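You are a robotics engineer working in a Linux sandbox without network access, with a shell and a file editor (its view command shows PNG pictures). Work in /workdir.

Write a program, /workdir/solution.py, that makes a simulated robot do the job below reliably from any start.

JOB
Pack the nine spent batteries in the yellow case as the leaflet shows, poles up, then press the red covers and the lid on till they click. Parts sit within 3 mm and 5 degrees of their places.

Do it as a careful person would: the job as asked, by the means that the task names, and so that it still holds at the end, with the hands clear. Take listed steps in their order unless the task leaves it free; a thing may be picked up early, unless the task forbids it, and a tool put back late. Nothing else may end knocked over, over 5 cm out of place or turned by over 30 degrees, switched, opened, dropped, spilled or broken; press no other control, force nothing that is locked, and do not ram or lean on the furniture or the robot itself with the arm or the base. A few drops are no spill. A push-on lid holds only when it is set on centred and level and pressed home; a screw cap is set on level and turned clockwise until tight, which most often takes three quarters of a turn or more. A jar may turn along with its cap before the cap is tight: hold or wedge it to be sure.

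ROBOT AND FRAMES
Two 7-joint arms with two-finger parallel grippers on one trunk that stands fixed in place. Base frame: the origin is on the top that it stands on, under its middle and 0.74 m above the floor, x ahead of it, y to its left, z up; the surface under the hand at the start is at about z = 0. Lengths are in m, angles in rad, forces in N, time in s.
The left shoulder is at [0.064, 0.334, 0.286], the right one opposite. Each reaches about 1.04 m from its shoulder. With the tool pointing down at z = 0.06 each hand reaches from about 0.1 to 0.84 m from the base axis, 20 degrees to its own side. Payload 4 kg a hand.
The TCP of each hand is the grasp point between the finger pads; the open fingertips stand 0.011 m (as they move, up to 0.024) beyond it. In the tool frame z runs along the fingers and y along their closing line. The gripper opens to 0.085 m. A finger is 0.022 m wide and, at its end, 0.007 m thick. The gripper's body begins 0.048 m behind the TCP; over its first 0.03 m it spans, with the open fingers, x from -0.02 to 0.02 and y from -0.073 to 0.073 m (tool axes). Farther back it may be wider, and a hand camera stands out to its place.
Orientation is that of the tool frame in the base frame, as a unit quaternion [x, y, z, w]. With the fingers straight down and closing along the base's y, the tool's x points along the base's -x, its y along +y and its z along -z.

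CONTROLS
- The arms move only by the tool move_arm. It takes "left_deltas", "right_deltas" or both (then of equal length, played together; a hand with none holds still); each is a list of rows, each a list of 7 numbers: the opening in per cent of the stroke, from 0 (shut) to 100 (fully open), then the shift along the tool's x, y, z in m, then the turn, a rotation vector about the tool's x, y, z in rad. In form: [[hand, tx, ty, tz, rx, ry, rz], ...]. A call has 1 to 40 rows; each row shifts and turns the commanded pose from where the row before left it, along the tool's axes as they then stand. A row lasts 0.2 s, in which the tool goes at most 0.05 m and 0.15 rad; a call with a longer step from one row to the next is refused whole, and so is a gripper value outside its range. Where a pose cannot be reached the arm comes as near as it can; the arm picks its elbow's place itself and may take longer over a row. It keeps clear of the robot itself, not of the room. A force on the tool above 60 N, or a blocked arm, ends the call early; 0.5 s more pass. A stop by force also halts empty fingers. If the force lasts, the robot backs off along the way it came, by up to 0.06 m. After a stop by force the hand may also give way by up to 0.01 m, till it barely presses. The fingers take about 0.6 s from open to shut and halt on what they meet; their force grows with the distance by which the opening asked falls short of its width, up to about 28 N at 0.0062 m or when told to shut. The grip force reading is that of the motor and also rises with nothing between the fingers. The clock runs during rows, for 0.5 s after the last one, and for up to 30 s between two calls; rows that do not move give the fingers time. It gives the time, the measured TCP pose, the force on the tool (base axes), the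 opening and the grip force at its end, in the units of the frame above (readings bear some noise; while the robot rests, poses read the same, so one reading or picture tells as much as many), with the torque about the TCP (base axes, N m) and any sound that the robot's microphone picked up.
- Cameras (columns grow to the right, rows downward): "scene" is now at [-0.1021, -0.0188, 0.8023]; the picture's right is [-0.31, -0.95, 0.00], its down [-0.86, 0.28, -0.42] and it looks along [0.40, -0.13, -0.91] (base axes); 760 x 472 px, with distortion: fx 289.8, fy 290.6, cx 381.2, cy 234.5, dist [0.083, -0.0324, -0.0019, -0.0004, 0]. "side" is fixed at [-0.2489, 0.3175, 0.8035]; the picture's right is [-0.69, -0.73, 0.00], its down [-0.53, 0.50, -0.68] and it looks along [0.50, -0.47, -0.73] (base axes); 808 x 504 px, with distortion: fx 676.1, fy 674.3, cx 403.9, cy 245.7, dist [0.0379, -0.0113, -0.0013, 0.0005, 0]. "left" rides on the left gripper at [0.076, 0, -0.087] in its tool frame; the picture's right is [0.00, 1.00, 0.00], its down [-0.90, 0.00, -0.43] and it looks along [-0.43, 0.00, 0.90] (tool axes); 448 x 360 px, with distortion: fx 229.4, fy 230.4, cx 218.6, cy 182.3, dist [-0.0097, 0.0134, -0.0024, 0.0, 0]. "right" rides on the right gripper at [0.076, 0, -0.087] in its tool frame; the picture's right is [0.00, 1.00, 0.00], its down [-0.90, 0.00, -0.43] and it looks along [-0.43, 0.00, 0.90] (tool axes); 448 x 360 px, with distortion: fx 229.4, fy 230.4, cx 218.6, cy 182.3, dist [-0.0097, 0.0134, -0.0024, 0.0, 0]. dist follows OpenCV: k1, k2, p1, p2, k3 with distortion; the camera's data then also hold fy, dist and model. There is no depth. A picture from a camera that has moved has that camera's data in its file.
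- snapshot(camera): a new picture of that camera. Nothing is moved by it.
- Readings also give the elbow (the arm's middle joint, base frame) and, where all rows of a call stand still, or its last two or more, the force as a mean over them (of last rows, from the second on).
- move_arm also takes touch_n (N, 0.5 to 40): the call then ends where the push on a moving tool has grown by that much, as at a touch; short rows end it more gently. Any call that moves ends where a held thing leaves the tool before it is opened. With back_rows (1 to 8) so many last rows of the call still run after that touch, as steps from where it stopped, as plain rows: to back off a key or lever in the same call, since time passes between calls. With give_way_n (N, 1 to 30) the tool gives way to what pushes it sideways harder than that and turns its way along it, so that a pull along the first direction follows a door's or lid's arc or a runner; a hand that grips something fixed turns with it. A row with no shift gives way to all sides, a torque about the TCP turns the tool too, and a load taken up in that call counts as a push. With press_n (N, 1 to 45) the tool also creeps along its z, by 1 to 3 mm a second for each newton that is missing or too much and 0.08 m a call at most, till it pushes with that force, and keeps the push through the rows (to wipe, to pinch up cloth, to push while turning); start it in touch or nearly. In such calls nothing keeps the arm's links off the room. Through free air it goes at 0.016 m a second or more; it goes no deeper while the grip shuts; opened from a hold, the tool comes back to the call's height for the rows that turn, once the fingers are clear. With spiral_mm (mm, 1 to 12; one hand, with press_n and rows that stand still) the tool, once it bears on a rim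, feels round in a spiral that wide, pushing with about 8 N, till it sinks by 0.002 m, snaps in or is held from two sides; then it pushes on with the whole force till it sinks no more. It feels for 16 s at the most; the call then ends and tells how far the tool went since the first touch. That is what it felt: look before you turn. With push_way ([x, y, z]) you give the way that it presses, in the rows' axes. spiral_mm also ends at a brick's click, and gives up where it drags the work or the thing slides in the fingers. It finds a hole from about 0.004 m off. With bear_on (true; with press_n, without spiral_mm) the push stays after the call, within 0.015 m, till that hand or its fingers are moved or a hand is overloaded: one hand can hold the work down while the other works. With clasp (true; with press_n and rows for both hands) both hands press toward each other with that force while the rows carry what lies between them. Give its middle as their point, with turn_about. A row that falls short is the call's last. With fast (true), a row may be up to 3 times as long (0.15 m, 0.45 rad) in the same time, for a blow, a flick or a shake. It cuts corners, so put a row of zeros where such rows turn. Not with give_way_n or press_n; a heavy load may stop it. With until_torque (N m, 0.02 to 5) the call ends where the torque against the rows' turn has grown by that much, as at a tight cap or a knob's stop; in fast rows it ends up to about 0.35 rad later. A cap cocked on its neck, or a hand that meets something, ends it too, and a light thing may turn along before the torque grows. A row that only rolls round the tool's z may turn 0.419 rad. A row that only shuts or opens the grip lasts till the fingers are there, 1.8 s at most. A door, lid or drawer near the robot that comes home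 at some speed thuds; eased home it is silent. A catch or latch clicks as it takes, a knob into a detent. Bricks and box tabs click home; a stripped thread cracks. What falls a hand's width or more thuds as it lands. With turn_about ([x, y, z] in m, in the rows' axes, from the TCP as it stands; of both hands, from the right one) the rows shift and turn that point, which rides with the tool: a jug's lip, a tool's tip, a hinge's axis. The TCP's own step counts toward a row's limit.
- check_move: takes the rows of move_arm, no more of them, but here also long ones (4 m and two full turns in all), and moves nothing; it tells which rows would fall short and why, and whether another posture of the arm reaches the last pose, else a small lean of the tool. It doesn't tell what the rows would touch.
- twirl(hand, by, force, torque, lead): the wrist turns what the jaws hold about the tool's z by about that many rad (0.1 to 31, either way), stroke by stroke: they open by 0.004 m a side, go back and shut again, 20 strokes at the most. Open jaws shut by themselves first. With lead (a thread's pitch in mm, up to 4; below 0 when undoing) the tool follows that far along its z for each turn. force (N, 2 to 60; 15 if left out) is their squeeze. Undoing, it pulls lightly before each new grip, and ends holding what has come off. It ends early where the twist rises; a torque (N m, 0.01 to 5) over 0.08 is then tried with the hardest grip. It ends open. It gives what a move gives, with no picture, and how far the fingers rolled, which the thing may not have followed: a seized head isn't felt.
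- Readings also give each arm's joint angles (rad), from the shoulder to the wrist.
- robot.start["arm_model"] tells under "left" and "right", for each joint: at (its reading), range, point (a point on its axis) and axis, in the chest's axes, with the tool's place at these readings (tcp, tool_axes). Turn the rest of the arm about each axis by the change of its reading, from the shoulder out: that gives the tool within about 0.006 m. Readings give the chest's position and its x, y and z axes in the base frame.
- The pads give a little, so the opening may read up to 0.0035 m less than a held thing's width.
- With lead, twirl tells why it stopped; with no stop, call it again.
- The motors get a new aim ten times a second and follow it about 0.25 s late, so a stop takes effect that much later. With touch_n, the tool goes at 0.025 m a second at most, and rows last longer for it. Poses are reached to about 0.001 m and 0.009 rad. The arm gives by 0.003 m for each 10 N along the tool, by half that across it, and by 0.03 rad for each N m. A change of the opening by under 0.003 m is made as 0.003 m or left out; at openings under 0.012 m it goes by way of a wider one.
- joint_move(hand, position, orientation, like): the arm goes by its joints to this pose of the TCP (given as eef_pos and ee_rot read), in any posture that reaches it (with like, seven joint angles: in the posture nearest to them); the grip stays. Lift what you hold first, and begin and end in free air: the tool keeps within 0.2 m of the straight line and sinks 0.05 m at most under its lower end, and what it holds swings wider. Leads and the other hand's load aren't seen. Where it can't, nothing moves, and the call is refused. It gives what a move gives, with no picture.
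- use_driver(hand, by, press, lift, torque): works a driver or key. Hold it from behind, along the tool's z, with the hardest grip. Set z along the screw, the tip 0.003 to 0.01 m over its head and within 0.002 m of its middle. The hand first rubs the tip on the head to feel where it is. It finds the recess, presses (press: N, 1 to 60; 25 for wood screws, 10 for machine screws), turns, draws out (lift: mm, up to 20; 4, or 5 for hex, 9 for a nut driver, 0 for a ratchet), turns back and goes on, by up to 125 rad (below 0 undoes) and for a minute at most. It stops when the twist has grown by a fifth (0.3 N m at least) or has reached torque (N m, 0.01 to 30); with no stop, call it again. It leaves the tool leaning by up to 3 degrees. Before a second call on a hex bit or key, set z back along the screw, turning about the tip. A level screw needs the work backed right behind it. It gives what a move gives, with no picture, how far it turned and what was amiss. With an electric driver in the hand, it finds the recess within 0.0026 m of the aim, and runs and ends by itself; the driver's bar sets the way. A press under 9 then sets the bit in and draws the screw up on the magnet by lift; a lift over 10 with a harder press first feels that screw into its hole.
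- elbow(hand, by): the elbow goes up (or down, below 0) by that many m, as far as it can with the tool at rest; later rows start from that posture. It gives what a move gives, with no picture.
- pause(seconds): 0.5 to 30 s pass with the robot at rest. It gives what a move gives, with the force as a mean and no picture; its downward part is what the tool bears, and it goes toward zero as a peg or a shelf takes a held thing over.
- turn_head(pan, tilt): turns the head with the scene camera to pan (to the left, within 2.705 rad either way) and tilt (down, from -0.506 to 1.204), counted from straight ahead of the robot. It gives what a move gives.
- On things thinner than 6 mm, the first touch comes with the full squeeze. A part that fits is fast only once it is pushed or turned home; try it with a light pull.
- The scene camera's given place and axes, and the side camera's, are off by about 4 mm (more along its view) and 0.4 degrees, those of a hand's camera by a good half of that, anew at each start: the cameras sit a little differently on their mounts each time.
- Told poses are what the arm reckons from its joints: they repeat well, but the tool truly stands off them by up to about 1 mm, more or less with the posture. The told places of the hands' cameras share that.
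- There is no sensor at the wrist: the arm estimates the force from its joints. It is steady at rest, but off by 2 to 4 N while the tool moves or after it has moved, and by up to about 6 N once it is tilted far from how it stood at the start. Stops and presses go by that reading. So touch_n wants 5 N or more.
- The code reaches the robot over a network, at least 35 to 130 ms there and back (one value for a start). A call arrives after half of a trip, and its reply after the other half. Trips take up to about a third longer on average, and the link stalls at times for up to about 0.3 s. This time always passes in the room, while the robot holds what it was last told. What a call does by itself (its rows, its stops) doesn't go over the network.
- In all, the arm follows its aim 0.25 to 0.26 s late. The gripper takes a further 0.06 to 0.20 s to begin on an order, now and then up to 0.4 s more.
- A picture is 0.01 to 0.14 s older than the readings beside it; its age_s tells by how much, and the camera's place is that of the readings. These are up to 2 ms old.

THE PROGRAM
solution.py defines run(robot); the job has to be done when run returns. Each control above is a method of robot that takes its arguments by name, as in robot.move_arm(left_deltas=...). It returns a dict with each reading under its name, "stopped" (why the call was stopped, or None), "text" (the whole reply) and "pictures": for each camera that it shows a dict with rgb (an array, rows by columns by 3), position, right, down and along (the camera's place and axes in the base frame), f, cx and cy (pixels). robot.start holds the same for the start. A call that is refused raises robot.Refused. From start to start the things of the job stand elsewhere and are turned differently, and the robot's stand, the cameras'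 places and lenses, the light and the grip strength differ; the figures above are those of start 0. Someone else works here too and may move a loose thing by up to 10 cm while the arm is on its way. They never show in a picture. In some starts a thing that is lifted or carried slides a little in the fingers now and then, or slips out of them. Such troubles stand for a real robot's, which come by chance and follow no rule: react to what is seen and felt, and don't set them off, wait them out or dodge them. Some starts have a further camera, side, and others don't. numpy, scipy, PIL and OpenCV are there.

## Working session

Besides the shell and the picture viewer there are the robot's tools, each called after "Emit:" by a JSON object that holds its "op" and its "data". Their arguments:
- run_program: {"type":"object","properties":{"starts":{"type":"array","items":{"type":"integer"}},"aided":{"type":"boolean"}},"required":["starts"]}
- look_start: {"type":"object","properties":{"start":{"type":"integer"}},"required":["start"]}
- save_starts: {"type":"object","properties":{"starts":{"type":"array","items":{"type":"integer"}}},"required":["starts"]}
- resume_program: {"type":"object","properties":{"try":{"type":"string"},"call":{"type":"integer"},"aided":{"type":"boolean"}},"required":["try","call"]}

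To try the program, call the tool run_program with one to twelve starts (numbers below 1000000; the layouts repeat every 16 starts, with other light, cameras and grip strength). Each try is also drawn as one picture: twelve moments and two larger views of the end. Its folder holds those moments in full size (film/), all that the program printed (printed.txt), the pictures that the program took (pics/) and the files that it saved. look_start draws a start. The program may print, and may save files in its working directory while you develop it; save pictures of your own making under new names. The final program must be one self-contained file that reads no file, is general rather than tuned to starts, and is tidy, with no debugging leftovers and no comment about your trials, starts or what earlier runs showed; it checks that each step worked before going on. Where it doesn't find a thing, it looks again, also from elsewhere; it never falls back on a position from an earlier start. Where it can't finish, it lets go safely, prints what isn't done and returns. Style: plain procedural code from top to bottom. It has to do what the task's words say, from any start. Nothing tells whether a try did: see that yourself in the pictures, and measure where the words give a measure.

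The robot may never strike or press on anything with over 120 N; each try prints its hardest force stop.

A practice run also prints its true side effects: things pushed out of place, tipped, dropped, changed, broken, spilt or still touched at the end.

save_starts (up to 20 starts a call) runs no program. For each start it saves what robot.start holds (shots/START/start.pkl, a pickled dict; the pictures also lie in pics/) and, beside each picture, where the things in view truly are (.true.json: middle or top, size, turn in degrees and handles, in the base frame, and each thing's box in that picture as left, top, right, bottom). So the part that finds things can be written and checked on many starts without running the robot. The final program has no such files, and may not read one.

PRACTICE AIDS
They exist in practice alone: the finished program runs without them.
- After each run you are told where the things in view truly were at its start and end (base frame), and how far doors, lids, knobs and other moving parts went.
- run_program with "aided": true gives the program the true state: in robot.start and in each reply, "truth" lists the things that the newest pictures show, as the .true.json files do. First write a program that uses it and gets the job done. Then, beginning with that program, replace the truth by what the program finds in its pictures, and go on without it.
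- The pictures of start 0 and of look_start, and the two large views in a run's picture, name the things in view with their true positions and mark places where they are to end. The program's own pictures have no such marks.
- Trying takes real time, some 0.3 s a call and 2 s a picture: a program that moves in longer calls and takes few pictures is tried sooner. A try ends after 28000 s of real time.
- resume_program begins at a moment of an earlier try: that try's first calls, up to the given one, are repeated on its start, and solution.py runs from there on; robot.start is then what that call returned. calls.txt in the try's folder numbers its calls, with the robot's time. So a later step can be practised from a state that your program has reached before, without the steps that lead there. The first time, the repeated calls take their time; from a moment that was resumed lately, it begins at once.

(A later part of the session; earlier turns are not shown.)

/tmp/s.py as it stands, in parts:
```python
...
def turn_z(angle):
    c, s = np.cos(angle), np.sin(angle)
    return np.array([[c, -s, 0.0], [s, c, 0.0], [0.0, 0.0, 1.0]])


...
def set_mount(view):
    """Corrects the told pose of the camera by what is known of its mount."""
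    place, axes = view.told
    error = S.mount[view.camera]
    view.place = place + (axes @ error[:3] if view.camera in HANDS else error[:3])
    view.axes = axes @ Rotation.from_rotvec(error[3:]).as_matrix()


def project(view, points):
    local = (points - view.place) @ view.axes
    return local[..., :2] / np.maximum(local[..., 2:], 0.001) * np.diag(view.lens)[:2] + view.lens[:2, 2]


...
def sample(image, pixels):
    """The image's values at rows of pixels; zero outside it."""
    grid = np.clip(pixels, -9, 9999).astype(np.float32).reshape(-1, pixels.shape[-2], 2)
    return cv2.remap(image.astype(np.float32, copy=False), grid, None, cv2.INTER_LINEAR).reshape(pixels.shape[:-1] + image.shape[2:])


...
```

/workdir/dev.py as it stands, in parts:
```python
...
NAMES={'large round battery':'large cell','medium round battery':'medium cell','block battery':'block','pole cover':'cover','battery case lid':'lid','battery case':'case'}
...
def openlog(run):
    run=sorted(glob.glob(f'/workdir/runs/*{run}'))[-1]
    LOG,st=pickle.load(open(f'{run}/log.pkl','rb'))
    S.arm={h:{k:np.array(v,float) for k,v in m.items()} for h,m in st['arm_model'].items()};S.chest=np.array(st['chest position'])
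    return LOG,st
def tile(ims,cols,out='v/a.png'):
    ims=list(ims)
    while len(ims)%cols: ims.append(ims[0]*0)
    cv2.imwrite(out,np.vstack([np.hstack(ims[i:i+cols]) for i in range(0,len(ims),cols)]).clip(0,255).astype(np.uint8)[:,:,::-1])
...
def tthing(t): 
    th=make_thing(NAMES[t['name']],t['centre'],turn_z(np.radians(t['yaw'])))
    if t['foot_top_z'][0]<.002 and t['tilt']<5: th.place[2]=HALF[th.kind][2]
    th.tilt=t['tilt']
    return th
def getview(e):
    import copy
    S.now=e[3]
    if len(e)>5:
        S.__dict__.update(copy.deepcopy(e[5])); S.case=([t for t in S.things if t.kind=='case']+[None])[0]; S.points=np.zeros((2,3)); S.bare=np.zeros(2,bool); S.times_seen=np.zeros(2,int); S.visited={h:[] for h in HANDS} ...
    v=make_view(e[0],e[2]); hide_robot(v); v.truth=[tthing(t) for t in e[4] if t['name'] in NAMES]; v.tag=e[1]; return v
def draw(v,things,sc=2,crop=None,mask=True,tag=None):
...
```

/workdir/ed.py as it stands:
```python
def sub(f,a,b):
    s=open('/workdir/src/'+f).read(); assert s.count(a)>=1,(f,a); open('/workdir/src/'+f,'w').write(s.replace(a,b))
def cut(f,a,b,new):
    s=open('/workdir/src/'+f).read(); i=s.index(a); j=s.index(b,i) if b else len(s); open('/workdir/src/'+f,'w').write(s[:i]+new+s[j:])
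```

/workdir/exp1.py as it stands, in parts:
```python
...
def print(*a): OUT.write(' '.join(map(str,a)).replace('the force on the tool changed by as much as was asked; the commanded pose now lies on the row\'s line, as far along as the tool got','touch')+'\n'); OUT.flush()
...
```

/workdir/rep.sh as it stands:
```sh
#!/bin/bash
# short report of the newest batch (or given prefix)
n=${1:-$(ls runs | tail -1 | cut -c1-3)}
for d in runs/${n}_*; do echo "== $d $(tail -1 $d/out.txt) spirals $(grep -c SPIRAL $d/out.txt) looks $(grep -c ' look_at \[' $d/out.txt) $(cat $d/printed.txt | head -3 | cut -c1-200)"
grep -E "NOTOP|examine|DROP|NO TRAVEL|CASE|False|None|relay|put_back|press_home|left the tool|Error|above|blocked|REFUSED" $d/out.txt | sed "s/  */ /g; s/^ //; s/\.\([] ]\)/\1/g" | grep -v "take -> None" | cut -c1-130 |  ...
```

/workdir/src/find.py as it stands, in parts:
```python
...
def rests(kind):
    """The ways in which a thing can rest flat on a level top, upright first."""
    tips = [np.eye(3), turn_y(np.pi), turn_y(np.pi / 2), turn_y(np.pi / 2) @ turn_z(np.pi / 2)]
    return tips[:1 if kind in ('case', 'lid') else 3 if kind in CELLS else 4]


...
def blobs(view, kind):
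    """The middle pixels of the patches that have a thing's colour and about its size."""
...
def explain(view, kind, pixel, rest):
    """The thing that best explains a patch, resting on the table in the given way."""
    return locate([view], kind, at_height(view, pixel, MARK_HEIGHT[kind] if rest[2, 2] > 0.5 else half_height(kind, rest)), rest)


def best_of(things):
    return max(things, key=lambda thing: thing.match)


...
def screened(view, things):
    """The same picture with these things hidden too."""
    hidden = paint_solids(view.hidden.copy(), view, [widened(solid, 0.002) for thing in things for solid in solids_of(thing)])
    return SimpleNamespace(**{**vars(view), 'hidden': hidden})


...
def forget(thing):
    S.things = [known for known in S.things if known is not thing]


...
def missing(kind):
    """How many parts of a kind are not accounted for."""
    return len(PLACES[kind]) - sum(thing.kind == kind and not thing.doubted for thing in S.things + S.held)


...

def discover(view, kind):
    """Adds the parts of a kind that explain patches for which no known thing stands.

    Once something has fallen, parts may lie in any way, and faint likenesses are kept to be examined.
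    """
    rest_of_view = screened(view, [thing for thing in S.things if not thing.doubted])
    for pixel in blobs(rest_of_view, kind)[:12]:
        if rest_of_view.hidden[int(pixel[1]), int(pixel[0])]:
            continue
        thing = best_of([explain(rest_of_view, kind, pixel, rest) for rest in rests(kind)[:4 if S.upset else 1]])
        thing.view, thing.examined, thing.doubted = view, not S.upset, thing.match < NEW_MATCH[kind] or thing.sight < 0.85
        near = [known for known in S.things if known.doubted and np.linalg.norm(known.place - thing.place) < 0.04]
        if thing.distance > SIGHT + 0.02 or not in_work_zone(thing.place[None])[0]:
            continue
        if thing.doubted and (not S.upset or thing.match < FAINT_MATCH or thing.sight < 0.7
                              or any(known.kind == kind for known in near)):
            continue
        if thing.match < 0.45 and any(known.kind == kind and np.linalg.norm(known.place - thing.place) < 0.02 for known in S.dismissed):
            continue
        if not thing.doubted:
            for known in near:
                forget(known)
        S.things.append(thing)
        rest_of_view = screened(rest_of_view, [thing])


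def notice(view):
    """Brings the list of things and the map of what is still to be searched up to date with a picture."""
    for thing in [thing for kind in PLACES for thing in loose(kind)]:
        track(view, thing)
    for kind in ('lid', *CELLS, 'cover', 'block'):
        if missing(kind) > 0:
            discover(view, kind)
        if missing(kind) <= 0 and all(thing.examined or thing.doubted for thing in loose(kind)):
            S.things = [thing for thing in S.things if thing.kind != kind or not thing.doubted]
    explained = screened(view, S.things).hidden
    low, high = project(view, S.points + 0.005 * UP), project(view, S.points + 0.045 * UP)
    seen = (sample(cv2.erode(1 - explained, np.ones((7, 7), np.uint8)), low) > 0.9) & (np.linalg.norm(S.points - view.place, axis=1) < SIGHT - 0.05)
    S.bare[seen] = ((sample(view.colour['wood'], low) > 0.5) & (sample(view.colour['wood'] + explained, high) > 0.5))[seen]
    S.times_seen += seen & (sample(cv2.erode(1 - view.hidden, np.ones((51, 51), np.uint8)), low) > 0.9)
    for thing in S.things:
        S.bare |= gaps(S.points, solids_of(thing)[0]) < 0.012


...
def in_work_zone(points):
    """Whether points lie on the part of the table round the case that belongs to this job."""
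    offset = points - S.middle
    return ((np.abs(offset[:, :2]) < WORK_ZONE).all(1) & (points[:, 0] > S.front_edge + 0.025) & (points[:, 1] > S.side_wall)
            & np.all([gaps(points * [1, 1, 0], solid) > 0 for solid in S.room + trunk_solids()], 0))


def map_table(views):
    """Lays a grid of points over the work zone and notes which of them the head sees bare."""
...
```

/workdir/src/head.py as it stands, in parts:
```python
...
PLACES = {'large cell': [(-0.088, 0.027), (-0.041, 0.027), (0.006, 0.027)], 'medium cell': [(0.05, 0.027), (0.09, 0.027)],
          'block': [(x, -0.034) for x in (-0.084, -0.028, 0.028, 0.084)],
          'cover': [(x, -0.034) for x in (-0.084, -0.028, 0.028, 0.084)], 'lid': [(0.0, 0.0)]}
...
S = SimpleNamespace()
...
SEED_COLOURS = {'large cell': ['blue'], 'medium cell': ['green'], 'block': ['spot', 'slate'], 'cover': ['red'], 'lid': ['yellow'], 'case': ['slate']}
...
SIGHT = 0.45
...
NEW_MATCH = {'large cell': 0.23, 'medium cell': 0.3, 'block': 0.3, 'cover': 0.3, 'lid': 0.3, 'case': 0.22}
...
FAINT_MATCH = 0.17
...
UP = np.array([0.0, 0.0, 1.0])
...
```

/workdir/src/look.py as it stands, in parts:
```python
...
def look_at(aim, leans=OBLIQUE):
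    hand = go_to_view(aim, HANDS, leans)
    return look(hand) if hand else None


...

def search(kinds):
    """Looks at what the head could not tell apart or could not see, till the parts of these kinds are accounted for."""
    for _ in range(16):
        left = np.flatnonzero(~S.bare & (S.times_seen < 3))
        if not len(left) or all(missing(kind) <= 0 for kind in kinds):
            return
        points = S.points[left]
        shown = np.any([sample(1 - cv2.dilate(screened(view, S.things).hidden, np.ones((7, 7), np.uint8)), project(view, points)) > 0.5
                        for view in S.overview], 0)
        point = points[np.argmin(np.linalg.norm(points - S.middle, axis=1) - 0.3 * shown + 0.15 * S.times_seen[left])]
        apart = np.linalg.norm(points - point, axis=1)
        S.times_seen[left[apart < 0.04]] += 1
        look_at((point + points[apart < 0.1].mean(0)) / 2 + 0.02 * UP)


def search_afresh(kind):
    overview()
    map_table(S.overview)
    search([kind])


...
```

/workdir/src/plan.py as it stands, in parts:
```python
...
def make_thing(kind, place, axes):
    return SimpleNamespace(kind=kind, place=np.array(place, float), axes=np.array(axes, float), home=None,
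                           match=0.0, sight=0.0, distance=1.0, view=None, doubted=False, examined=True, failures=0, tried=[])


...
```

Emit:
{"op": "run_program", "data": {"starts": [1108,1120,1414,1700,1716,1803], "aided": true}}

```text
start 1108: the program ran to its end; ended at 695 s after 419 calls; force stops 0; side effects: none; picture: runs/031_start1108/film.png
truly, at the start (base frame, m): battery case middle [0.236, -0.08, 0.017], turned -91.0 degrees; large round battery middle [0.123, 0.209, 0.031], turned 18.0 degrees; large round battery middle [0.402, 0.143, 0.031], turned -51.0 degrees; large round battery middle [0.299, 0.111, 0.031], turned -79.0 degrees; medium round battery middle [0.106, 0.051, 0.025], turned 161.0 degrees; medium round battery middle [0.084, -0.021, 0.025], turned 27.0 degrees; block battery middle [0.282, -0.248, 0.024], turned -66.0 degrees; block battery middle [0.205, -0.312, 0.024], turned 13.0 degrees; block battery middle [0.276, -0.386, 0.024], turned 17.0 degrees; block battery middle [0.374, -0.257, 0.024], turned -62.0 degrees; pole cover middle [0.135, -0.196, 0.007], turned -153.0 degrees; pole cover middle [0.443, -0.345, 0.007], turned 123.0 degrees; pole cover middle [0.35, -0.314, 0.007], turned -105.0 degrees; pole cover middle [0.548, -0.37, 0.007], turned -3.0 degrees; battery case lid middle [0.4, -0.095, 0.043], turned -88.0 degrees; battery leaflet middle [0.577, -0.105, 0.133], turned -90.0 degrees
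truly, at the end (base frame, m): battery case middle [0.236, -0.08, 0.017], turned -91.0 degrees; large round battery middle [0.263, -0.086, 0.039], turned 92.0 degrees; large round battery middle [0.264, -0.039, 0.039], turned -82.0 degrees; large round battery middle [0.265, 0.008, 0.039], turned -96.0 degrees; medium round battery middle [0.262, -0.13, 0.033], turned 69.0 degrees; medium round battery middle [0.262, -0.171, 0.033], turned 101.0 degrees; block battery middle [0.203, -0.051, 0.032], turned -92.0 degrees; block battery middle [0.202, -0.107, 0.032], turned 89.0 degrees; block battery middle [0.201, -0.164, 0.032], turned -91.0 degrees; block battery middle [0.205, 0.005, 0.032], turned -91.0 degrees; pole cover middle [0.202, -0.107, 0.053], turned -91.0 degrees; pole cover middle [0.205, 0.005, 0.053], turned -91.0 degrees; pole cover middle [0.203, -0.051, 0.053], turned -92.0 degrees; pole cover middle [0.201, -0.164, 0.053], turned 89.0 degrees; battery case lid middle [0.236, -0.08, 0.059], turned -91.0 degrees

start 1120: the program ran to its end; ended at 648 s after 392 calls; force stops 0; side effects: none; picture: runs/031_start1120/film.png
truly, at the start (base frame, m): battery case middle [0.234, -0.097, 0.017], turned -86.0 degrees; large round battery middle [0.11, 0.103, 0.031], turned -165.0 degrees; large round battery middle [0.218, 0.164, 0.031], turned -66.0 degrees; large round battery middle [0.324, 0.18, 0.031], turned -179.0 degrees; medium round battery middle [0.395, 0.075, 0.025], turned -170.0 degrees; medium round battery middle [0.439, 0.169, 0.025], turned 140.0 degrees; block battery middle [0.119, -0.192, 0.024], turned -102.0 degrees; block battery middle [0.339, -0.417, 0.024], turned 126.0 degrees; block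 battery middle [0.213, -0.335, 0.024], turned -127.0 degrees; block battery middle [0.351, -0.35, 0.024], turned 132.0 degrees; pole cover middle [0.39, -0.257, 0.007], turned 70.0 degrees; pole cover middle [0.05, -0.242, 0.007], turned 112.0 degrees; pole cover middle [0.327, -0.258, 0.007], turned -14.0 degrees; pole cover middle [0.284, -0.311, 0.007], turned 80.0 degrees; battery case lid middle [0.389, -0.095, 0.043], turned -94.0 degrees; battery leaflet middle [0.577, -0.105, 0.133], turned -90.0 degrees
truly, at the end (base frame, m): battery case middle [0.234, -0.097, 0.017], turned -86.0 degrees; large round battery middle [0.254, -0.007, 0.039], turned -176.0 degrees; large round battery middle [0.257, -0.054, 0.039], turned -48.0 degrees; large round battery middle [0.261, -0.1, 0.039], turned 140.0 degrees; medium round battery middle [0.267, -0.185, 0.033], turned 162.0 degrees; medium round battery middle [0.264, -0.145, 0.033], turned 115.0 degrees; block battery middle [0.198, -0.072, 0.032], turned -86.0 degrees; block battery middle [0.206, -0.184, 0.032], turned 94.0 degrees; block battery middle [0.202, -0.128, 0.032], turned -86.0 degrees; block battery middle [0.194, -0.016, 0.032], turned -86.0 degrees; pole cover middle [0.202, -0.128, 0.053], turned 94.0 degrees; pole cover middle [0.206, -0.184, 0.053], turned 94.0 degrees; pole cover middle [0.198, -0.072, 0.053], turned -86.0 degrees; pole cover middle [0.194, -0.016, 0.053], turned 94.0 degrees; battery case lid middle [0.234, -0.097, 0.059], turned -86.0 degrees

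start 1414: the program ran to its end; ended at 1039 s after 607 calls; force stops 0; side effects: none; picture: runs/031_start1414/film.png
truly, at the start (base frame, m): battery case middle [0.242, -0.1, 0.017], turned -90.0 degrees; large round battery middle [0.05, -0.112, 0.031], turned -172.0 degrees; large round battery middle [0.478, 0.153, 0.031], turned 100.0 degrees; large round battery middle [0.392, 0.098, 0.031], turned 145.0 degrees; medium round battery middle [0.285, 0.131, 0.025], turned -2.0 degrees; medium round battery middle [0.059, 0.066, 0.025], turned -72.0 degrees; block battery middle [0.253, -0.262, 0.024], turned 14.0 degrees; block battery middle [0.303, -0.298, 0.024], turned 101.0 degrees; block battery middle [0.431, -0.42, 0.024], turned -84.0 degrees; block battery middle [0.147, -0.076, 0.024], turned 73.0 degrees; pole cover middle [0.226, -0.324, 0.007], turned 74.0 degrees; pole cover middle [-0.012, -0.237, 0.007], turned -15.0 degrees; pole cover middle [0.36, -0.289, 0.007], turned -135.0 degrees; pole cover middle [0.284, -0.416, 0.007], turned -27.0 degrees; battery case lid middle [0.396, -0.066, 0.043], turned -93.0 degrees; battery leaflet middle [0.577, -0.105, 0.133], turned -90.0 degrees
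truly, at the end (base frame, m): battery case middle [0.242, -0.1, 0.017], turned -90.0 degrees; large round battery middle [0.269, -0.012, 0.039], turned -157.0 degrees; large round battery middle [0.269, -0.106, 0.039], turned 101.0 degrees; large round battery middle [0.269, -0.059, 0.039], turned 128.0 degrees; medium round battery middle [0.269, -0.15, 0.033], turned -62.0 degrees; medium round battery middle [0.269, -0.19, 0.033], turned -70.0 degrees; block battery middle [0.208, -0.128, 0.032], turned -90.0 degrees; block battery middle [0.208, -0.016, 0.032], turned 90.0 degrees; block battery middle [0.208, -0.072, 0.032], turned -90.0 degrees; block battery middle [0.208, -0.184, 0.032], turned -90.0 degrees; pole cover middle [0.208, -0.184, 0.053], turned 90.0 degrees; pole cover middle [0.208, -0.072, 0.053], turned 90.0 degrees; pole cover middle [0.208, -0.016, 0.053], turned -90.0 degrees; pole cover middle [0.208, -0.128, 0.053], turned -90.0 degrees; battery case lid middle [0.242, -0.1, 0.059], turned -90.0 degrees

start 1700: the program ran to its end; ended at 917 s after 512 calls; force stops 0; side effects: none; picture: runs/031_start1700/film.png
truly, at the start (base frame, m): battery case middle [0.236, -0.08, 0.017], turned -91.0 degrees; large round battery middle [0.123, 0.209, 0.031], turned 18.0 degrees; large round battery middle [0.402, 0.143, 0.031], turned -51.0 degrees; large round battery middle [0.299, 0.111, 0.031], turned -79.0 degrees; medium round battery middle [0.106, 0.051, 0.025], turned 161.0 degrees; medium round battery middle [0.084, -0.021, 0.025], turned 27.0 degrees; block battery middle [0.282, -0.248, 0.024], turned -66.0 degrees; block battery middle [0.205, -0.312, 0.024], turned 13.0 degrees; block battery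 middle [0.276, -0.386, 0.024], turned 17.0 degrees; block battery middle [0.374, -0.257, 0.024], turned -62.0 degrees; pole cover middle [0.135, -0.196, 0.007], turned -153.0 degrees; pole cover middle [0.443, -0.345, 0.007], turned 123.0 degrees; pole cover middle [0.35, -0.314, 0.007], turned -105.0 degrees; pole cover middle [0.548, -0.37, 0.007], turned -3.0 degrees; battery case lid middle [0.4, -0.095, 0.043], turned -88.0 degrees; battery leaflet middle [0.577, -0.105, 0.133], turned -90.0 degrees
truly, at the end (base frame, m): battery case middle [0.236, -0.08, 0.017], turned -91.0 degrees; large round battery middle [0.263, -0.086, 0.039], turned -102.0 degrees; large round battery middle [0.265, 0.008, 0.039], turned -23.0 degrees; large round battery middle [0.264, -0.04, 0.039], turned -68.0 degrees; medium round battery middle [0.262, -0.13, 0.033], turned 175.0 degrees; medium round battery middle [0.261, -0.17, 0.033], turned 99.0 degrees; block battery middle [0.204, 0.005, 0.032], turned -92.0 degrees; block battery middle [0.203, -0.051, 0.032], turned -92.0 degrees; block battery middle [0.202, -0.108, 0.032], turned 88.0 degrees; block battery middle [0.2, -0.163, 0.032], turned 88.0 degrees; pole cover middle [0.202, -0.108, 0.053], turned -92.0 degrees; pole cover middle [0.204, 0.005, 0.053], turned -92.0 degrees; pole cover middle [0.203, -0.051, 0.053], turned -92.0 degrees; pole cover middle [0.2, -0.163, 0.053], turned 88.0 degrees; battery case lid middle [0.236, -0.08, 0.059], turned -91.0 degrees

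start 1716: the program ran to its end; ended at 833 s after 531 calls; force stops 0; side effects: none; picture: runs/031_start1716/film.png
truly, at the start (base frame, m): battery case middle [0.236, -0.08, 0.017], turned -91.0 degrees; large round battery middle [0.123, 0.209, 0.031], turned 18.0 degrees; large round battery middle [0.402, 0.143, 0.031], turned -51.0 degrees; large round battery middle [0.299, 0.111, 0.031], turned -79.0 degrees; medium round battery middle [0.106, 0.051, 0.025], turned 161.0 degrees; medium round battery middle [0.084, -0.021, 0.025], turned 27.0 degrees; block battery middle [0.282, -0.248, 0.024], turned -66.0 degrees; block battery middle [0.205, -0.312, 0.024], turned 13.0 degrees; block battery middle [0.276, -0.386, 0.024], turned 17.0 degrees; block battery middle [0.374, -0.257, 0.024], turned -62.0 degrees; pole cover middle [0.135, -0.196, 0.007], turned -153.0 degrees; pole cover middle [0.443, -0.345, 0.007], turned 123.0 degrees; pole cover middle [0.35, -0.314, 0.007], turned -105.0 degrees; pole cover middle [0.548, -0.37, 0.007], turned -3.0 degrees; battery case lid middle [0.4, -0.095, 0.043], turned -88.0 degrees; battery leaflet middle [0.577, -0.105, 0.133], turned -90.0 degrees
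truly, at the end (base frame, m): battery case middle [0.236, -0.08, 0.017], turned -91.0 degrees; large round battery middle [0.263, -0.087, 0.039], turned 91.0 degrees; large round battery middle [0.264, -0.04, 0.039], turned -113.0 degrees; large round battery middle [0.265, 0.007, 0.039], turned -81.0 degrees; medium round battery middle [0.261, -0.131, 0.033], turned 175.0 degrees; medium round battery middle [0.262, -0.171, 0.033], turned 101.0 degrees; block battery middle [0.203, -0.051, 0.032], turned -91.0 degrees; block battery middle [0.202, -0.107, 0.032], turned 88.0 degrees; block battery middle [0.201, -0.163, 0.032], turned -91.0 degrees; block battery middle [0.205, 0.005, 0.032], turned -91.0 degrees; pole cover middle [0.203, -0.051, 0.053], turned -91.0 degrees; pole cover middle [0.205, 0.005, 0.053], turned -92.0 degrees; pole cover middle [0.202, -0.107, 0.053], turned -92.0 degrees; pole cover middle [0.548, -0.37, 0.007], turned -3.0 degrees; battery case lid middle [0.4, -0.095, 0.043], turned -88.0 degrees
Not done: no further cover can be found. Still to be put in: 1 cover, 1 lid

start 1803: the program ran to its end; ended at 889 s after 527 calls; force stops 0; side effects: none; picture: runs/031_start1803/film.png
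truly, at the start (base frame, m): battery case middle [0.234, -0.079, 0.017], turned -85.0 degrees; large round battery middle [0.08, -0.136, 0.031], turned 99.0 degrees; large round battery middle [0.372, 0.13, 0.031], turned -126.0 degrees; large round battery middle [0.152, 0.152, 0.031], turned 80.0 degrees; medium round battery middle [0.43, 0.106, 0.025], turned -162.0 degrees; medium round battery middle [0.264, 0.087, 0.025], turned 3.0 degrees; block battery middle [0.168, -0.252, 0.024], turned 25.0 degrees; block battery middle [0.242, -0.262, 0.024], turned 106.0 degrees; block battery middle [0.33, -0.352, 0.024], turned -117.0 degrees; block battery middle [0.193, -0.347, 0.024], turned -71.0 degrees; pole cover middle [0.239, -0.325, 0.007], turned 0.0 degrees; pole cover middle [0.434, -0.38, 0.007], turned -11.0 degrees; pole cover middle [0.347, -0.421, 0.007], turned -70.0 degrees; pole cover middle [0.393, -0.309, 0.007], turned -57.0 degrees; battery case lid middle [0.393, -0.105, 0.043], turned -90.0 degrees; battery leaflet middle [0.577, -0.105, 0.133], turned -90.0 degrees
truly, at the end (base frame, m): battery case middle [0.234, -0.079, 0.017], turned -85.0 degrees; large round battery middle [0.253, 0.011, 0.039], turned 150.0 degrees; large round battery middle [0.261, -0.082, 0.039], turned -166.0 degrees; large round battery middle [0.257, -0.036, 0.039], turned 55.0 degrees; medium round battery middle [0.269, -0.167, 0.033], turned 136.0 degrees; medium round battery middle [0.265, -0.126, 0.033], turned -23.0 degrees; block battery middle [0.207, -0.165, 0.032], turned -85.0 degrees; block battery middle [0.193, 0.002, 0.032], turned 95.0 degrees; block battery middle [0.198, -0.054, 0.032], turned -86.0 degrees; block battery middle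 [0.203, -0.11, 0.032], turned -85.0 degrees; pole cover middle [0.203, -0.11, 0.053], turned -85.0 degrees; pole cover middle [0.193, 0.002, 0.053], turned 95.0 degrees; pole cover middle [0.207, -0.165, 0.053], turned -85.0 degrees; pole cover middle [0.198, -0.054, 0.053], turned -86.0 degrees; battery case lid middle [0.234, -0.079, 0.059], turned -85.0 degrees
```

```bash
cd /workdir && ./rep.sh 031 10; grep -n "cover" runs/031_start1716/out.txt | grep -v "held" | sed "s/  */ /g" | cut -c1-140 | head -70
```

```text
== runs/031_start1108 END calls 419 time 694.8 cpu 21 spirals 2 looks 17 
relay cover[ 550 -371 6]up1 # 342 cpu 18
examine pic97 cover[240 119 6]up1 m0.67 -> cover[239 120 6]up1 m0.71 err[-0.6 -0.4 0.5] tilt0 yaw1
== runs/031_start1120 END calls 392 time 648.2 cpu 22 spirals 0 looks 10 
relay cover[ 48 -242 6]up1 # 319 cpu 18
examine pic90 cover[ 400 -301 6]up1 m0.59 -> cover[ 399 -301 6]up1 m0.64 err[-0.3 0.6 0.5] tilt0 yaw1
== runs/031_start1414 END calls 607 time 1039.3 cpu 47 spirals 1 looks 23 
# 211 move_arm l [147.3 -76.1 147.9] F [-1.3, -0.4, -1.3] w 0.0 stopped in row 5 (left hand): the held thing left the tool; the co
examine pic65 block[103 -44 13]up0 m0.51 -> block[103 -44 13]up0 m0.41 err[ 0.9 -0.2 -0 ] tilt90 yaw-9
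# 263 move_arm l [ 253.2 -260.8 141.6] F [-1.1, 0.1, 0.7] w 0.0 stopped in row 4 (left hand): the held thing left the tool; the co
examine pic79 cover[ 201 -359 6]up-1 m0.62 -> cover[ 201 -359 6]up1 m0.69 err[0 0.4 0.5] tilt0 yaw1
examine pic82 block[ 258 -306 8]up0 m0.43 -> block[ 257 -307 8]up0 m0.45 err[-1.8 1 0.5] tilt90 yaw-2
relay block[103 -44 13]up0 # 315 cpu 22
examine pic93 block[270 99 12]up-0 m0.18 -> block[270 99 13]up0 m0.35 err[ 0.1 0.2 -0 ] tilt90 yaw-1
relay block[ 257 -307 8]up0 # 344 cpu 27
examine pic99 block[360 149 8]up-0 m0.42 -> block[360 149 8]up0 m0.36 err[-0 0.1 0.5] tilt90 yaw-0
relay block[360 149 8]up0 # 370 cpu 31
== runs/031_start1700 END calls 512 time 916.8 cpu 32 spirals 3 looks 18 
look_at -> None
# 217 move_arm l [ 373.5 -256 147.2] F [0.3, -0.8, 0.0] w 0.0 stopped in row 5 (left hand): the held thing left the tool; the comm
examine pic67 block[ 402 -295 13]up0 m0.45 -> block[ 402 -295 13]up0 m0.37 err[-0.7 -1.1 -0 ] tilt90 yaw57
relay block[ 402 -295 13]up0 # 278 cpu 21
examine pic83 block[340 109 12]up0 m0.35 -> block[342 110 13]up0 m0.39 err[-0.3 0.4 -0 ] tilt90 yaw-0
relay block[342 110 13]up0 # 304 cpu 24
examine pic89 block[350 309 24]up1 m0.53 -> block[347 305 24]up1 m0.43 err[ 0.5 -1.5 0 ] tilt0 yaw-2
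examine pic97 cover[ 549 -371 6]up1 m0.62 -> cover[ 547 -370 6]up1 m0.64 err[ 0.3 -0.6 0.5] tilt0 yaw2
relay cover[ 547 -370 6]up1 # 433 cpu 29
examine pic118 cover[260 119 6]up1 m0.42 -> cover[258 118 6]up1 m0.66 err[0.6 0 0.5] tilt0 yaw1
== runs/031_start1716 END calls 531 time 832.5 cpu 29 spirals 2 looks 64 Not done: no further cover can be found. Still to be put in: 1 cover, 1 lid
look_at -> None
examine pic83 cover[ 351 -314 6]up1 m0.32 -> cover[ 350 -315 6]up1 m0.68 err[-0.9 0.5 0.5] tilt0 yaw-0
== runs/031_start1803 END calls 527 time 889.2 cpu 31 spirals 1 looks 23 
look_at -> None
# 251 move_arm l [ 187.5 -241.1 150.4] F [-0.1, -1.5, -0.5] w 0.0 stopped in row 5 (left hand): the held thing left the tool; the 
examine pic74 block[ 181 -244 24]up1 m0.48 -> block[ 181 -245 24]up1 m0.46 err[1.3 0.8 0 ] tilt0 yaw-0
# 289 move_arm l [ 202.8 -233.7 148.2] F [0.0, -0.7, -1.2] w 0.0 stopped in row 5 (left hand): the held thing left the tool; the c
examine pic83 block[ 238 -227 13]up0 m0.34 -> block[ 238 -227 13]up0 m0.36 err[ 0.6 0.8 -0 ] tilt90 yaw-39
relay block[ 238 -227 13]up0 # 333 cpu 22
examine pic94 block[ 100 -141 12]up-0 m0.53 -> block[ 99 -141 13]up0 m0.28 err[ 1.7 0.3 -0 ] tilt90 yaw0
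relay block[ 99 -141 13]up0 # 359 cpu 26
examine pic100 block[390 159 23]up1 m0.58 -> block[383 157 24]up1 m0.54 err[1.7 0.6 0 ] tilt0 yaw0
10: pic15 NEW cover[ 133. -196. 6.]up1 m0.67 d0.29 err[ 1.2 -0.6 0.5] tilt0 yaw0
13: pic15 NEW cover[ 349. -315. 6.]up1 m0.58 d0.44 err[0.5 0.6 0.5] tilt0 yaw-6
18: pic16 NEW cover[ 442. -347. 6.]up1 m0.58 d0.41 err[0.8 1.8 0.5] tilt0 yaw6
104: pic68 DOUBT cover[ 135. -196. 6.]up1 err[-0.9 -0.3 0.5] tilt0 yaw0
121:pack cover 0 # 275 cpu 17
122: parts_to_take cover # 275 cpu 17
123: take cover[ 443. -347. 6.]up1 [88] # 275 cpu 17
124: close_in cover[ 443. -347. 6.]up1 plan(right lean 0 cost 2.1) # 280 cpu 17
125: pic78 DOUBT cover[ 351. -314. 6.]up1 err[-1.6 -0.3 0.5] tilt0 yaw1
128: sink right cover [0.205 0.005 0.073] # 292 cpu 17
132:pack cover 1 # 299 cpu 18
133: parts_to_take cover # 299 cpu 18
134: examine pic83 cover[ 351. -314. 6.]up1 m0.32 -> cover[ 350. -315. 6.]up1 m0.68 err[-0.9 0.5 0.5] tilt0 yaw-0
135: take cover[ 135. -196. 6.]up1 [251] # 308 cpu 19
136: close_in cover[ 135. -196. 6.]up1 plan(left lean 0 cost 2.8) # 312 cpu 19
137: pic84 SHIFT cover[ 133. -197. 6.]up1 [-2.894 -1.228 0. ] err[1.9 0.9 0.5] tilt0 yaw0
140: sink left cover [ 0.204 -0.052 0.073] # 323 cpu 19
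145:pack cover 2 # 331 cpu 19
146: parts_to_take cover # 331 cpu 19
147: take cover[ 350. -315. 6.]up1 [460] # 331 cpu 19
148: close_in cover[ 350. -315. 6.]up1 plan(right lean 0 cost 2.8) # 336 cpu 19
151: sink right cover [ 0.202 -0.107 0.073] # 347 cpu 20
155:pack cover 3 # 354 cpu 20
156: parts_to_take cover # 354 cpu 20
157: search_afresh cover # 354 cpu 20
176: search_afresh cover # 414 cpu 23
195: search_afresh cover # 471 cpu 26
```

```bash
cd /workdir && sed -n 150,230p runs/031_start1716/out.txt | cut -c1-100 | awk '{printf "%s; ", $0}' | sed 's/  */ /g'; cat > t46.py <<'EOF'
exec(open('dev.py').read())
LOG,_=openlog('031_start1716'); ims=[]
t=make_thing('cover',[.548,-.37,.0065],turn_z(np.radians(-3)))
for i,e in enumerate(LOG):
    if i<8: continue
    v=getview(e); u=project(v,t.place); d=np.linalg.norm(t.place-v.place)
    H,W=v.hidden.shape
    if 5<u[0]<W-5 and 5<u[1]<H-5:
        print(i,e[0],e[1][-25:],round(d,2),'hidden',v.hidden[int(u[1]),int(u[0])],'red',round(float(v.colour['red'][int(u[1]),int(u[0])]),2))
        if e[0]=='scene' and i>95 and len(ims)<1: ims.append(draw(v,[t],2,crop=(u[0]-110,u[1]-80,u[0]+110,u[1]+80)))
print(S.leaflets[0][:7], S.side_wall, S.middle)
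tile(ims,1)
EOF
python3 t46.py
```

```text
 pic92 held err[-0.1 -0.3 0.5] tilt1 yaw-1 case err[-0.8 0.1 0.5] tilt0 yaw1; sink right cover [ 0.202 -0.107 0.073] # 347 cpu 20; # 349 move_arm r [ 201.9 -106.9 73.8] F [0.9, 0.9, 1.6] w 0.022 stopped in row 5 (right han; leave_packed right [0. 0. 0.048] 2 # 349 cpu 20; # 350 move_arm r [ 202.1 -106.4 72.5] F [-0.5, 0.2, 3.0] w 0.022 stopped in row 5 (right ha; pack cover 3 # 354 cpu 20; parts_to_take cover # 354 cpu 20; search_afresh cover # 354 cpu 20; overview # 354 cpu 20; search [1] # 362 cpu 20; look_at [ 0.156 -0.393 0.02 ] # 362 cpu 20; look_at [ 0.362 -0.249 0.02 ] # 366 cpu 20; look_at [ 0.186 -0.248 0.02 ] # 369 cpu 20; look_at [ 0.026 -0.161 0.02 ] # 372 cpu 20; look_at [ 0.431 -0.263 0.02 ] # 375 cpu 21; look_at [-0.06 0.045 0.02 ] # 378 cpu 21; look_at [ 0.151 -0.088 0.02 ] # 381 cpu 21; look_at [0.159 0.084 0.02 ] # 384 cpu 21; look_at [ 0.151 -0.063 0.02 ] # 387 cpu 21; look_at [0.339 0.065 0.02 ] # 390 cpu 22; look_at [0.128 0.024 0.02 ] # 393 cpu 22; look_at [0.308 0.153 0.02 ] # 396 cpu 22; look_at [-0.055 0.067 0.02 ] # 399 cpu 22; look_at [-0.075 -0.072 0.02 ] # 402 cpu 22; look_at [ 0.07 -0.26 0.02] # 408 cpu 22; look_at [-0.026 -0.069 0.02 ] # 411 cpu 23; search_afresh cover # 414 cpu 23; overview # 414 cpu 23; search [1] # 422 cpu 23; look_at [ 0.156 -0.393 0.02 ] # 422 cpu 23; look_at [ 0.05 -0.187 0.02 ] # 426 cpu 23; look_at [ 0.139 -0.04 0.02 ] # 429 cpu 23; look_at [0.235 0.102 0.02 ] # 432 cpu 24; look_at [ 0.136 -0.295 0.02 ] # 435 cpu 24; look_at [ 0.143 -0.071 0.02 ] # 438 cpu 24; look_at [-0.042 -0.096 0.02 ] # 441 cpu 24; look_at [-0.065 -0.067 0.02 ] # 444 cpu 24; look_at [0.135 0.047 0.02 ] # 447 cpu 24; look_at [-0.056 0.067 0.02 ] # 450 cpu 25; look_at [0.151 0.229 0.02 ] # 453 cpu 25; look_at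 [0.253 0.059 0.02 ] # 456 cpu 25; look_at [ 0.155 -0.245 0.02 ] # 459 cpu 25; look_at [ 0.319 -0.331 0.02 ] # 462 cpu 25; look_at [ 0.081 -0.244 0.02 ] # 465 cpu 26; look_at [ 0.008 -0.081 0.02 ] # 468 cpu 26; search_afresh cover # 471 cpu 26; overview # 471 cpu 26; search [1] # 479 cpu 26; look_at [ 0.155 -0.393 0.02 ] # 479 cpu 26; look_at [ 0.157 -0.218 0.02 ] # 483 cpu 26; look_at [ 0.203 -0.312 0.02 ] # 486 cpu 26; look_at [-0.004 -0.13 0.02 ] # 489 cpu 27; look_at [ 0.133 -0.273 0.02 ] # 492 cpu 27; look_at [ 0.405 -0.278 0.02 ] # 495 cpu 27; look_at [-0.076 -0.08 0.02 ] # 498 cpu 27; look_at [0.066 0.088 0.02 ] # 501 cpu 27; look_at [0.229 0.192 0.02 ] # 505 cpu 27; look_at [ 0.123 -0.003 0.02 ] # 508 cpu 28; look_at [-0.055 0.063 0.02 ] # 511 cpu 28; look_at [-0.082 -0.055 0.02 ] # 514 cpu 28; look_at [0.349 0.227 0.02 ] # 517 cpu 28; look_at [0.428 0.072 0.02 ] # 520 cpu 28; look_at [-0.083 0.06 0.02 ] # 523 cpu 29; look_at [0.181 0.273 0.02 ] # 526 cpu 29; finish # 529 cpu 29; END calls 531 time 832.5 cpu 29; 10 left study_room 0.59 hidden 1 red 1.0
11 left study_room 0.56 hidden 1 red 0.0
14 right study_room 0.57 hidden 1 red 0.0
15 right study_room 0.56 hidden 1 red 0.0
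16 right search/look_at 0.45 hidden 1 red 0.0
49 right pack/insert 0.49 hidden 1 red 0.0
50 right pack/insert/leave_packed 0.48 hidden 1 red 0.0
56 right pack/take/close_in 0.36 hidden 1 red 0.0
57 right pack/take/close_in 0.33 hidden 1 red 0.0
58 right pack/take/close_in 0.3 hidden 1 red 1.0
61 left pack/take/close_in 0.42 hidden 0 red 0.0
62 left pack/take/close_in 0.39 hidden 1 red 0.0
64 left pack/insert 0.57 hidden 1 red 0.0
65 left pack/insert/leave_packed 0.57 hidden 1 red 0.0
69 left pack/insert 0.54 hidden 1 red 0.8
70 left pack/insert/leave_packed 0.54 hidden 1 red 0.0
71 left pack/take/close_in 0.39 hidden 0 red 1.0
76 right pack/take/close_in 0.26 hidden 0 red 0.0
77 right pack/take/close_in 0.22 hidden 1 red 0.0
78 right pack/take/close_in 0.2 hidden 1 red 0.0
82 right s_to_take/examine/examine 0.34 hidden 1 red 0.0
83 right s_to_take/examine/examine 0.46 hidden 0 red 1.0
89 right pack/take/close_in 0.3 hidden 0 red 1.0
94 scene ke/search_afresh/overview 1.09 hidden 0 red 1.0
95 scene ke/search_afresh/overview 1.08 hidden 0 red 1.0
96 scene ke/search_afresh/overview 1.1 hidden 0 red 1.0
98 right rch_afresh/search/look_at 0.41 hidden 1 red 0.23
101 right rch_afresh/search/look_at 0.31 hidden 1 red 0.0
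113 scene ke/search_afresh/overview 1.09 hidden 0 red 1.0
114 scene ke/search_afresh/overview 1.08 hidden 0 red 1.0
115 scene ke/search_afresh/overview 1.1 hidden 0 red 1.0
121 left rch_afresh/search/look_at 0.63 hidden 1 red 0.0
132 scene ke/search_afresh/overview 1.09 hidden 0 red 1.0
133 scene ke/search_afresh/overview 1.08 hidden 0 red 1.0
134 scene ke/search_afresh/overview 1.1 hidden 0 red 1.0
140 left rch_afresh/search/look_at 0.38 hidden 1 red 1.0
[ 0.641 -0.105  0.084  0.154  0.21   0.1    0.   ] -0.45250000000001395 [ 0.234 -0.08   0.017]
```

View /workdir/v/a.png

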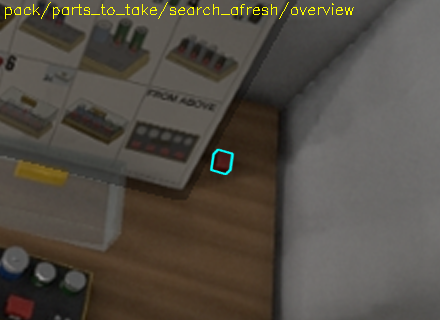

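```bash
cd /workdir && python3 - <<'EOF'
from ed import *
cut('find.py','def discover(view, kind):','def notice(view):','''def discover(view, kind):
    """Adds the parts of a kind that explain patches for which no known thing stands.

    Partly hidden ones are kept to be examined. Once something has fallen, so are faint likenesses, and parts may lie in any way.
    """
    rest_of_view = screened(view, [thing for thing in S.things if not thing.doubted])
    for pixel in blobs(rest_of_view, kind)[:12]:
        if rest_of_view.hidden[int(pixel[1]), int(pixel[0])]:
            continue
        thing = best_of([explain(rest_of_view, kind, pixel, rest) for rest in rests(kind)[:4 if S.upset else 1]])
        thing.view, thing.doubted = view, thing.match < NEW_MATCH[kind] or thing.sight < 0.85
        thing.examined = not (S.upset or thing.doubted)
        likely = (thing.match > NEW_MATCH[kind] and thing.sight > 0.5) or (S.upset and thing.match > FAINT_MATCH and thing.sight > 0.7)
        near = [known for known in S.things if known.doubted and np.linalg.norm(known.place - thing.place) < 0.04]
        if not likely or thing.distance > SIGHT + 0.02 or not in_work_zone(thing.place[None])[0]:
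            continue
        if thing.doubted and any(known.kind == kind for known in near):
            continue
        if thing.match < 0.45 and any(known.kind == kind and np.linalg.norm(known.place - thing.place) < 0.02 for known in S.dismissed):
            continue
        if not thing.doubted:
            for known in near:
                forget(known)
        S.things.append(thing)
        rest_of_view = screened(rest_of_view, [thing])


''')
cut('look.py','def search(kinds):','def search_afresh','''def promise(points, kinds):
    """For each point: one if the head sees it unexplained, and up to two more if it shows the colour of one of these kinds."""
    shown, coloured = np.zeros(len(points)), np.zeros(len(points))
    for view in S.overview:
        hidden = screened(view, S.things).hidden
        shown = np.maximum(shown, sample(1 - cv2.dilate(hidden, np.ones((7, 7), np.uint8)), project(view, points)))
        for kind in kinds:
            coloured = np.maximum(coloured, sample(view.colour[SEED_COLOURS[kind][0]] * (1 - hidden), project(view, points + 0.01 * UP)))
    return shown + 2 * coloured


def search(kinds):
    """Looks at what the head could not tell apart or could not see, till the parts of these kinds are accounted for."""
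    for _ in range(30):
        left, sought = np.flatnonzero(~S.bare & (S.times_seen < 3)), [kind for kind in kinds if missing(kind) > 0]
        if not len(left) or not sought:
            return
        points = S.points[left]
        point = points[np.argmin(np.linalg.norm(points - S.middle, axis=1) - 0.3 * promise(points, sought) + 0.25 * S.times_seen[left])]
        apart = np.linalg.norm(points - point, axis=1)
        S.times_seen[left[apart < 0.04]] += 1
        look_at((point + points[apart < 0.1].mean(0)) / 2 + 0.02 * UP)


''')
EOF
cat > t47.py <<'EOF'
exec(open('dev.py').read())
LOG,_=openlog('031_start1716')
for i in (71,83,89,140):
    v=getview(LOG[i]); r=screened(v,S.things)
    print(i,[(t.place,round(t.match,2),round(t.sight,2)) for t in [explain(r,'cover',px,np.eye(3)) for px in blobs(r,'cover')]])
S.overview=[getview(LOG[i]) for i in (94,95,96)]
map_table(S.overview)
for kind in PLACES:
    pts=S.points[~S.bare]; p=promise(pts,[kind]); print(kind,len(pts),(p>1.2).sum(),pts[np.argsort(-p)[:5],:2].tolist(),np.sort(-p)[:5])
EOF
python3 t47.py
```

```text
71 [(array([ 0.549, -0.37 ,  0.006]), np.float64(0.63), np.float64(0.68))]
83 []
89 [(array([ 0.549, -0.372,  0.006]), np.float64(0.66), np.float64(0.72))]
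140 []
large cell 1094 14 [[-0.07999999999999996, 0.059999999999975184], [-0.09999999999999998, 0.08999999999997454], [-0.09999999999999998, 0.07999999999997476], [-0.08999999999999997, 0.06999999999997497], [-0.04999999999999993, 0.059999999999975184]] [-1.639 -1.592 -1.575 -1.535 -1.528]
medium cell 1094 46 [[0.23000000000000032, 0.3399999999999692], [0.26000000000000034, 0.31999999999996964], [0.23000000000000032, 0.31999999999996964], [0.2200000000000003, 0.31999999999996964], [0.24000000000000032, 0.3399999999999692]] [-2.809 -2.688 -2.669 -2.658 -2.569]
block 1094 24 [[0.48000000000000054, 0.209999999999972], [0.5000000000000006, 0.209999999999972], [0.49000000000000055, 0.209999999999972], [0.48000000000000054, 0.21999999999997177], [0.36000000000000043, 0.23999999999997135]] [-3. -3. -3. -3. -3.]
cover 1094 11 [[0.5600000000000006, -0.37000000000001565], [0.5500000000000006, -0.38000000000001544], [0.5300000000000006, -0.36000000000001586], [0.5500000000000006, -0.37000000000001565], [0.5400000000000006, -0.37000000000001565]] [-3. -3. -3. -3. -3.]
lid 1094 9 [[0.23000000000000032, 0.23999999999997135], [0.24000000000000032, 0.24999999999997113], [0.2200000000000003, 0.23999999999997135], [0.23000000000000032, 0.24999999999997113], [0.23000000000000032, 0.22999999999997156]] [-3. -3. -3. -3. -3.]
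```

```bash
cd /workdir && sed -i 's/view.colour\[SEED_COLOURS\[kind\]\[0\]\] \* (1 - hidden)/view.colour[SEED_COLOURS[kind][-1]] * (1 - hidden)/' src/look.py && cat > t48.py <<'EOF'
exec(open('dev.py').read())
for run in ('031_start1716','031_start1414','031_start1803','030_start1301','030_start1513'):
    LOG,_=openlog(run)
    sc=[i for i,e in enumerate(LOG[:9]) if e[0]=='scene'][-3:]
    S.overview=[getview(LOG[i]) for i in sc]
    k=next(i for i,e in enumerate(LOG) if 'look_at' in e[1] or 'pack' in e[1]); getview(LOG[k]); S.things=[S.case]
    for v in S.overview: set_mount(v)
    map_table(S.overview)
    T=[tthing(t) for i in sc for t in LOG[i][4] if t['name'] in NAMES]
    for kind in PLACES:
        pts=S.points[~S.bare]; p=promise(pts,[kind]); tr={tuple(t.place[:2].round(3)) for t in T if t.kind==kind}
        near=[np.linalg.norm(pts[:,:2]-t,axis=1)<(.06 if kind=='lid' else .03) for t in tr]
        far=~np.any([np.linalg.norm(pts[:,:2]-t.place[:2],axis=1)<(.15 if t.kind in('lid','case') else .04) for t in T],0)
        print(run,kind,'true',[round(float(p[n].max(initial=0)),1) for n in near],'false>2:',(p[far]>2).sum(),pts[far][p[far]>2][:3,:2].round(2).tolist())
EOF
python3 t48.py
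```

```text
031_start1716 large cell true [3.0, 3.0, 3.0] false>2: 0 []
031_start1716 medium cell true [1.1, 0.0] false>2: 14 [[0.19, 0.34], [0.23, 0.32], [0.23, 0.34]]
031_start1716 block true [3.0, 3.0, 3.0, 3.0] false>2: 23 [[-0.1, 0.07], [-0.1, 0.08], [-0.1, 0.09]]
031_start1716 cover true [3.0, 3.0, 3.0, 3.0] false>2: 0 []
031_start1716 lid true [3.0] false>2: 7 [[0.22, 0.24], [0.22, 0.25], [0.23, 0.23]]
031_start1414 large cell true [3.0, 3.0, 3.0] false>2: 0 []
031_start1414 medium cell true [1.6, 3.0] false>2: 22 [[0.19, 0.33], [0.2, 0.32], [0.21, 0.32]]
031_start1414 block true [3.0, 3.0, 3.0, 3.0] false>2: 18 [[-0.1, 0.06], [-0.1, 0.07], [-0.09, 0.06]]
031_start1414 cover true [3.0, 3.0, 3.0, 3.0] false>2: 0 []
031_start1414 lid true [3.0] false>2: 9 [[0.22, 0.23], [0.22, 0.24], [0.23, 0.22]]
031_start1803 large cell true [3.0, 3.0, 3.0] false>2: 0 []
031_start1803 medium cell true [3.0, 3.0] false>2: 8 [[0.22, 0.32], [0.22, 0.35], [0.22, 0.36]]
031_start1803 block true [3.0, 3.0, 3.0, 3.0] false>2: 15 [[-0.1, 0.06], [-0.1, 0.07], [-0.09, 0.06]]
031_start1803 cover true [3.0, 3.0, 3.0, 3.0] false>2: 0 []
031_start1803 lid true [3.0] false>2: 10 [[0.21, 0.25], [0.22, 0.24], [0.22, 0.25]]
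030_start1301 large cell true [3.0, 3.0, 2.1] false>2: 0 []
030_start1301 medium cell true [3.0, 3.0] false>2: 5 [[0.23, 0.32], [0.23, 0.34], [0.24, 0.32]]
030_start1301 block true [3.0, 3.0, 3.0, 3.0] false>2: 15 [[-0.1, 0.06], [-0.1, 0.07], [-0.1, 0.08]]
030_start1301 cover true [3.0, 3.0, 3.0, 3.0] false>2: 0 []
030_start1301 lid true [3.0] false>2: 8 [[0.22, 0.24], [0.22, 0.25], [0.23, 0.23]]
030_start1513 large cell true [3.0, 1.8, 3.0] false>2: 0 []
030_start1513 medium cell true [3.0, 3.0] false>2: 16 [[0.25, 0.32], [0.26, 0.32], [0.26, 0.33]]
030_start1513 block true [3.0, 3.0, 3.0, 3.0] false>2: 12 [[0.28, 0.3], [0.28, 0.31], [0.29, 0.31]]
030_start1513 cover true [3.0, 3.0, 0.0, 3.0] false>2: 0 []
030_start1513 lid true [3.0] false>2: 9 [[0.27, 0.23], [0.27, 0.24], [0.27, 0.25]]
```

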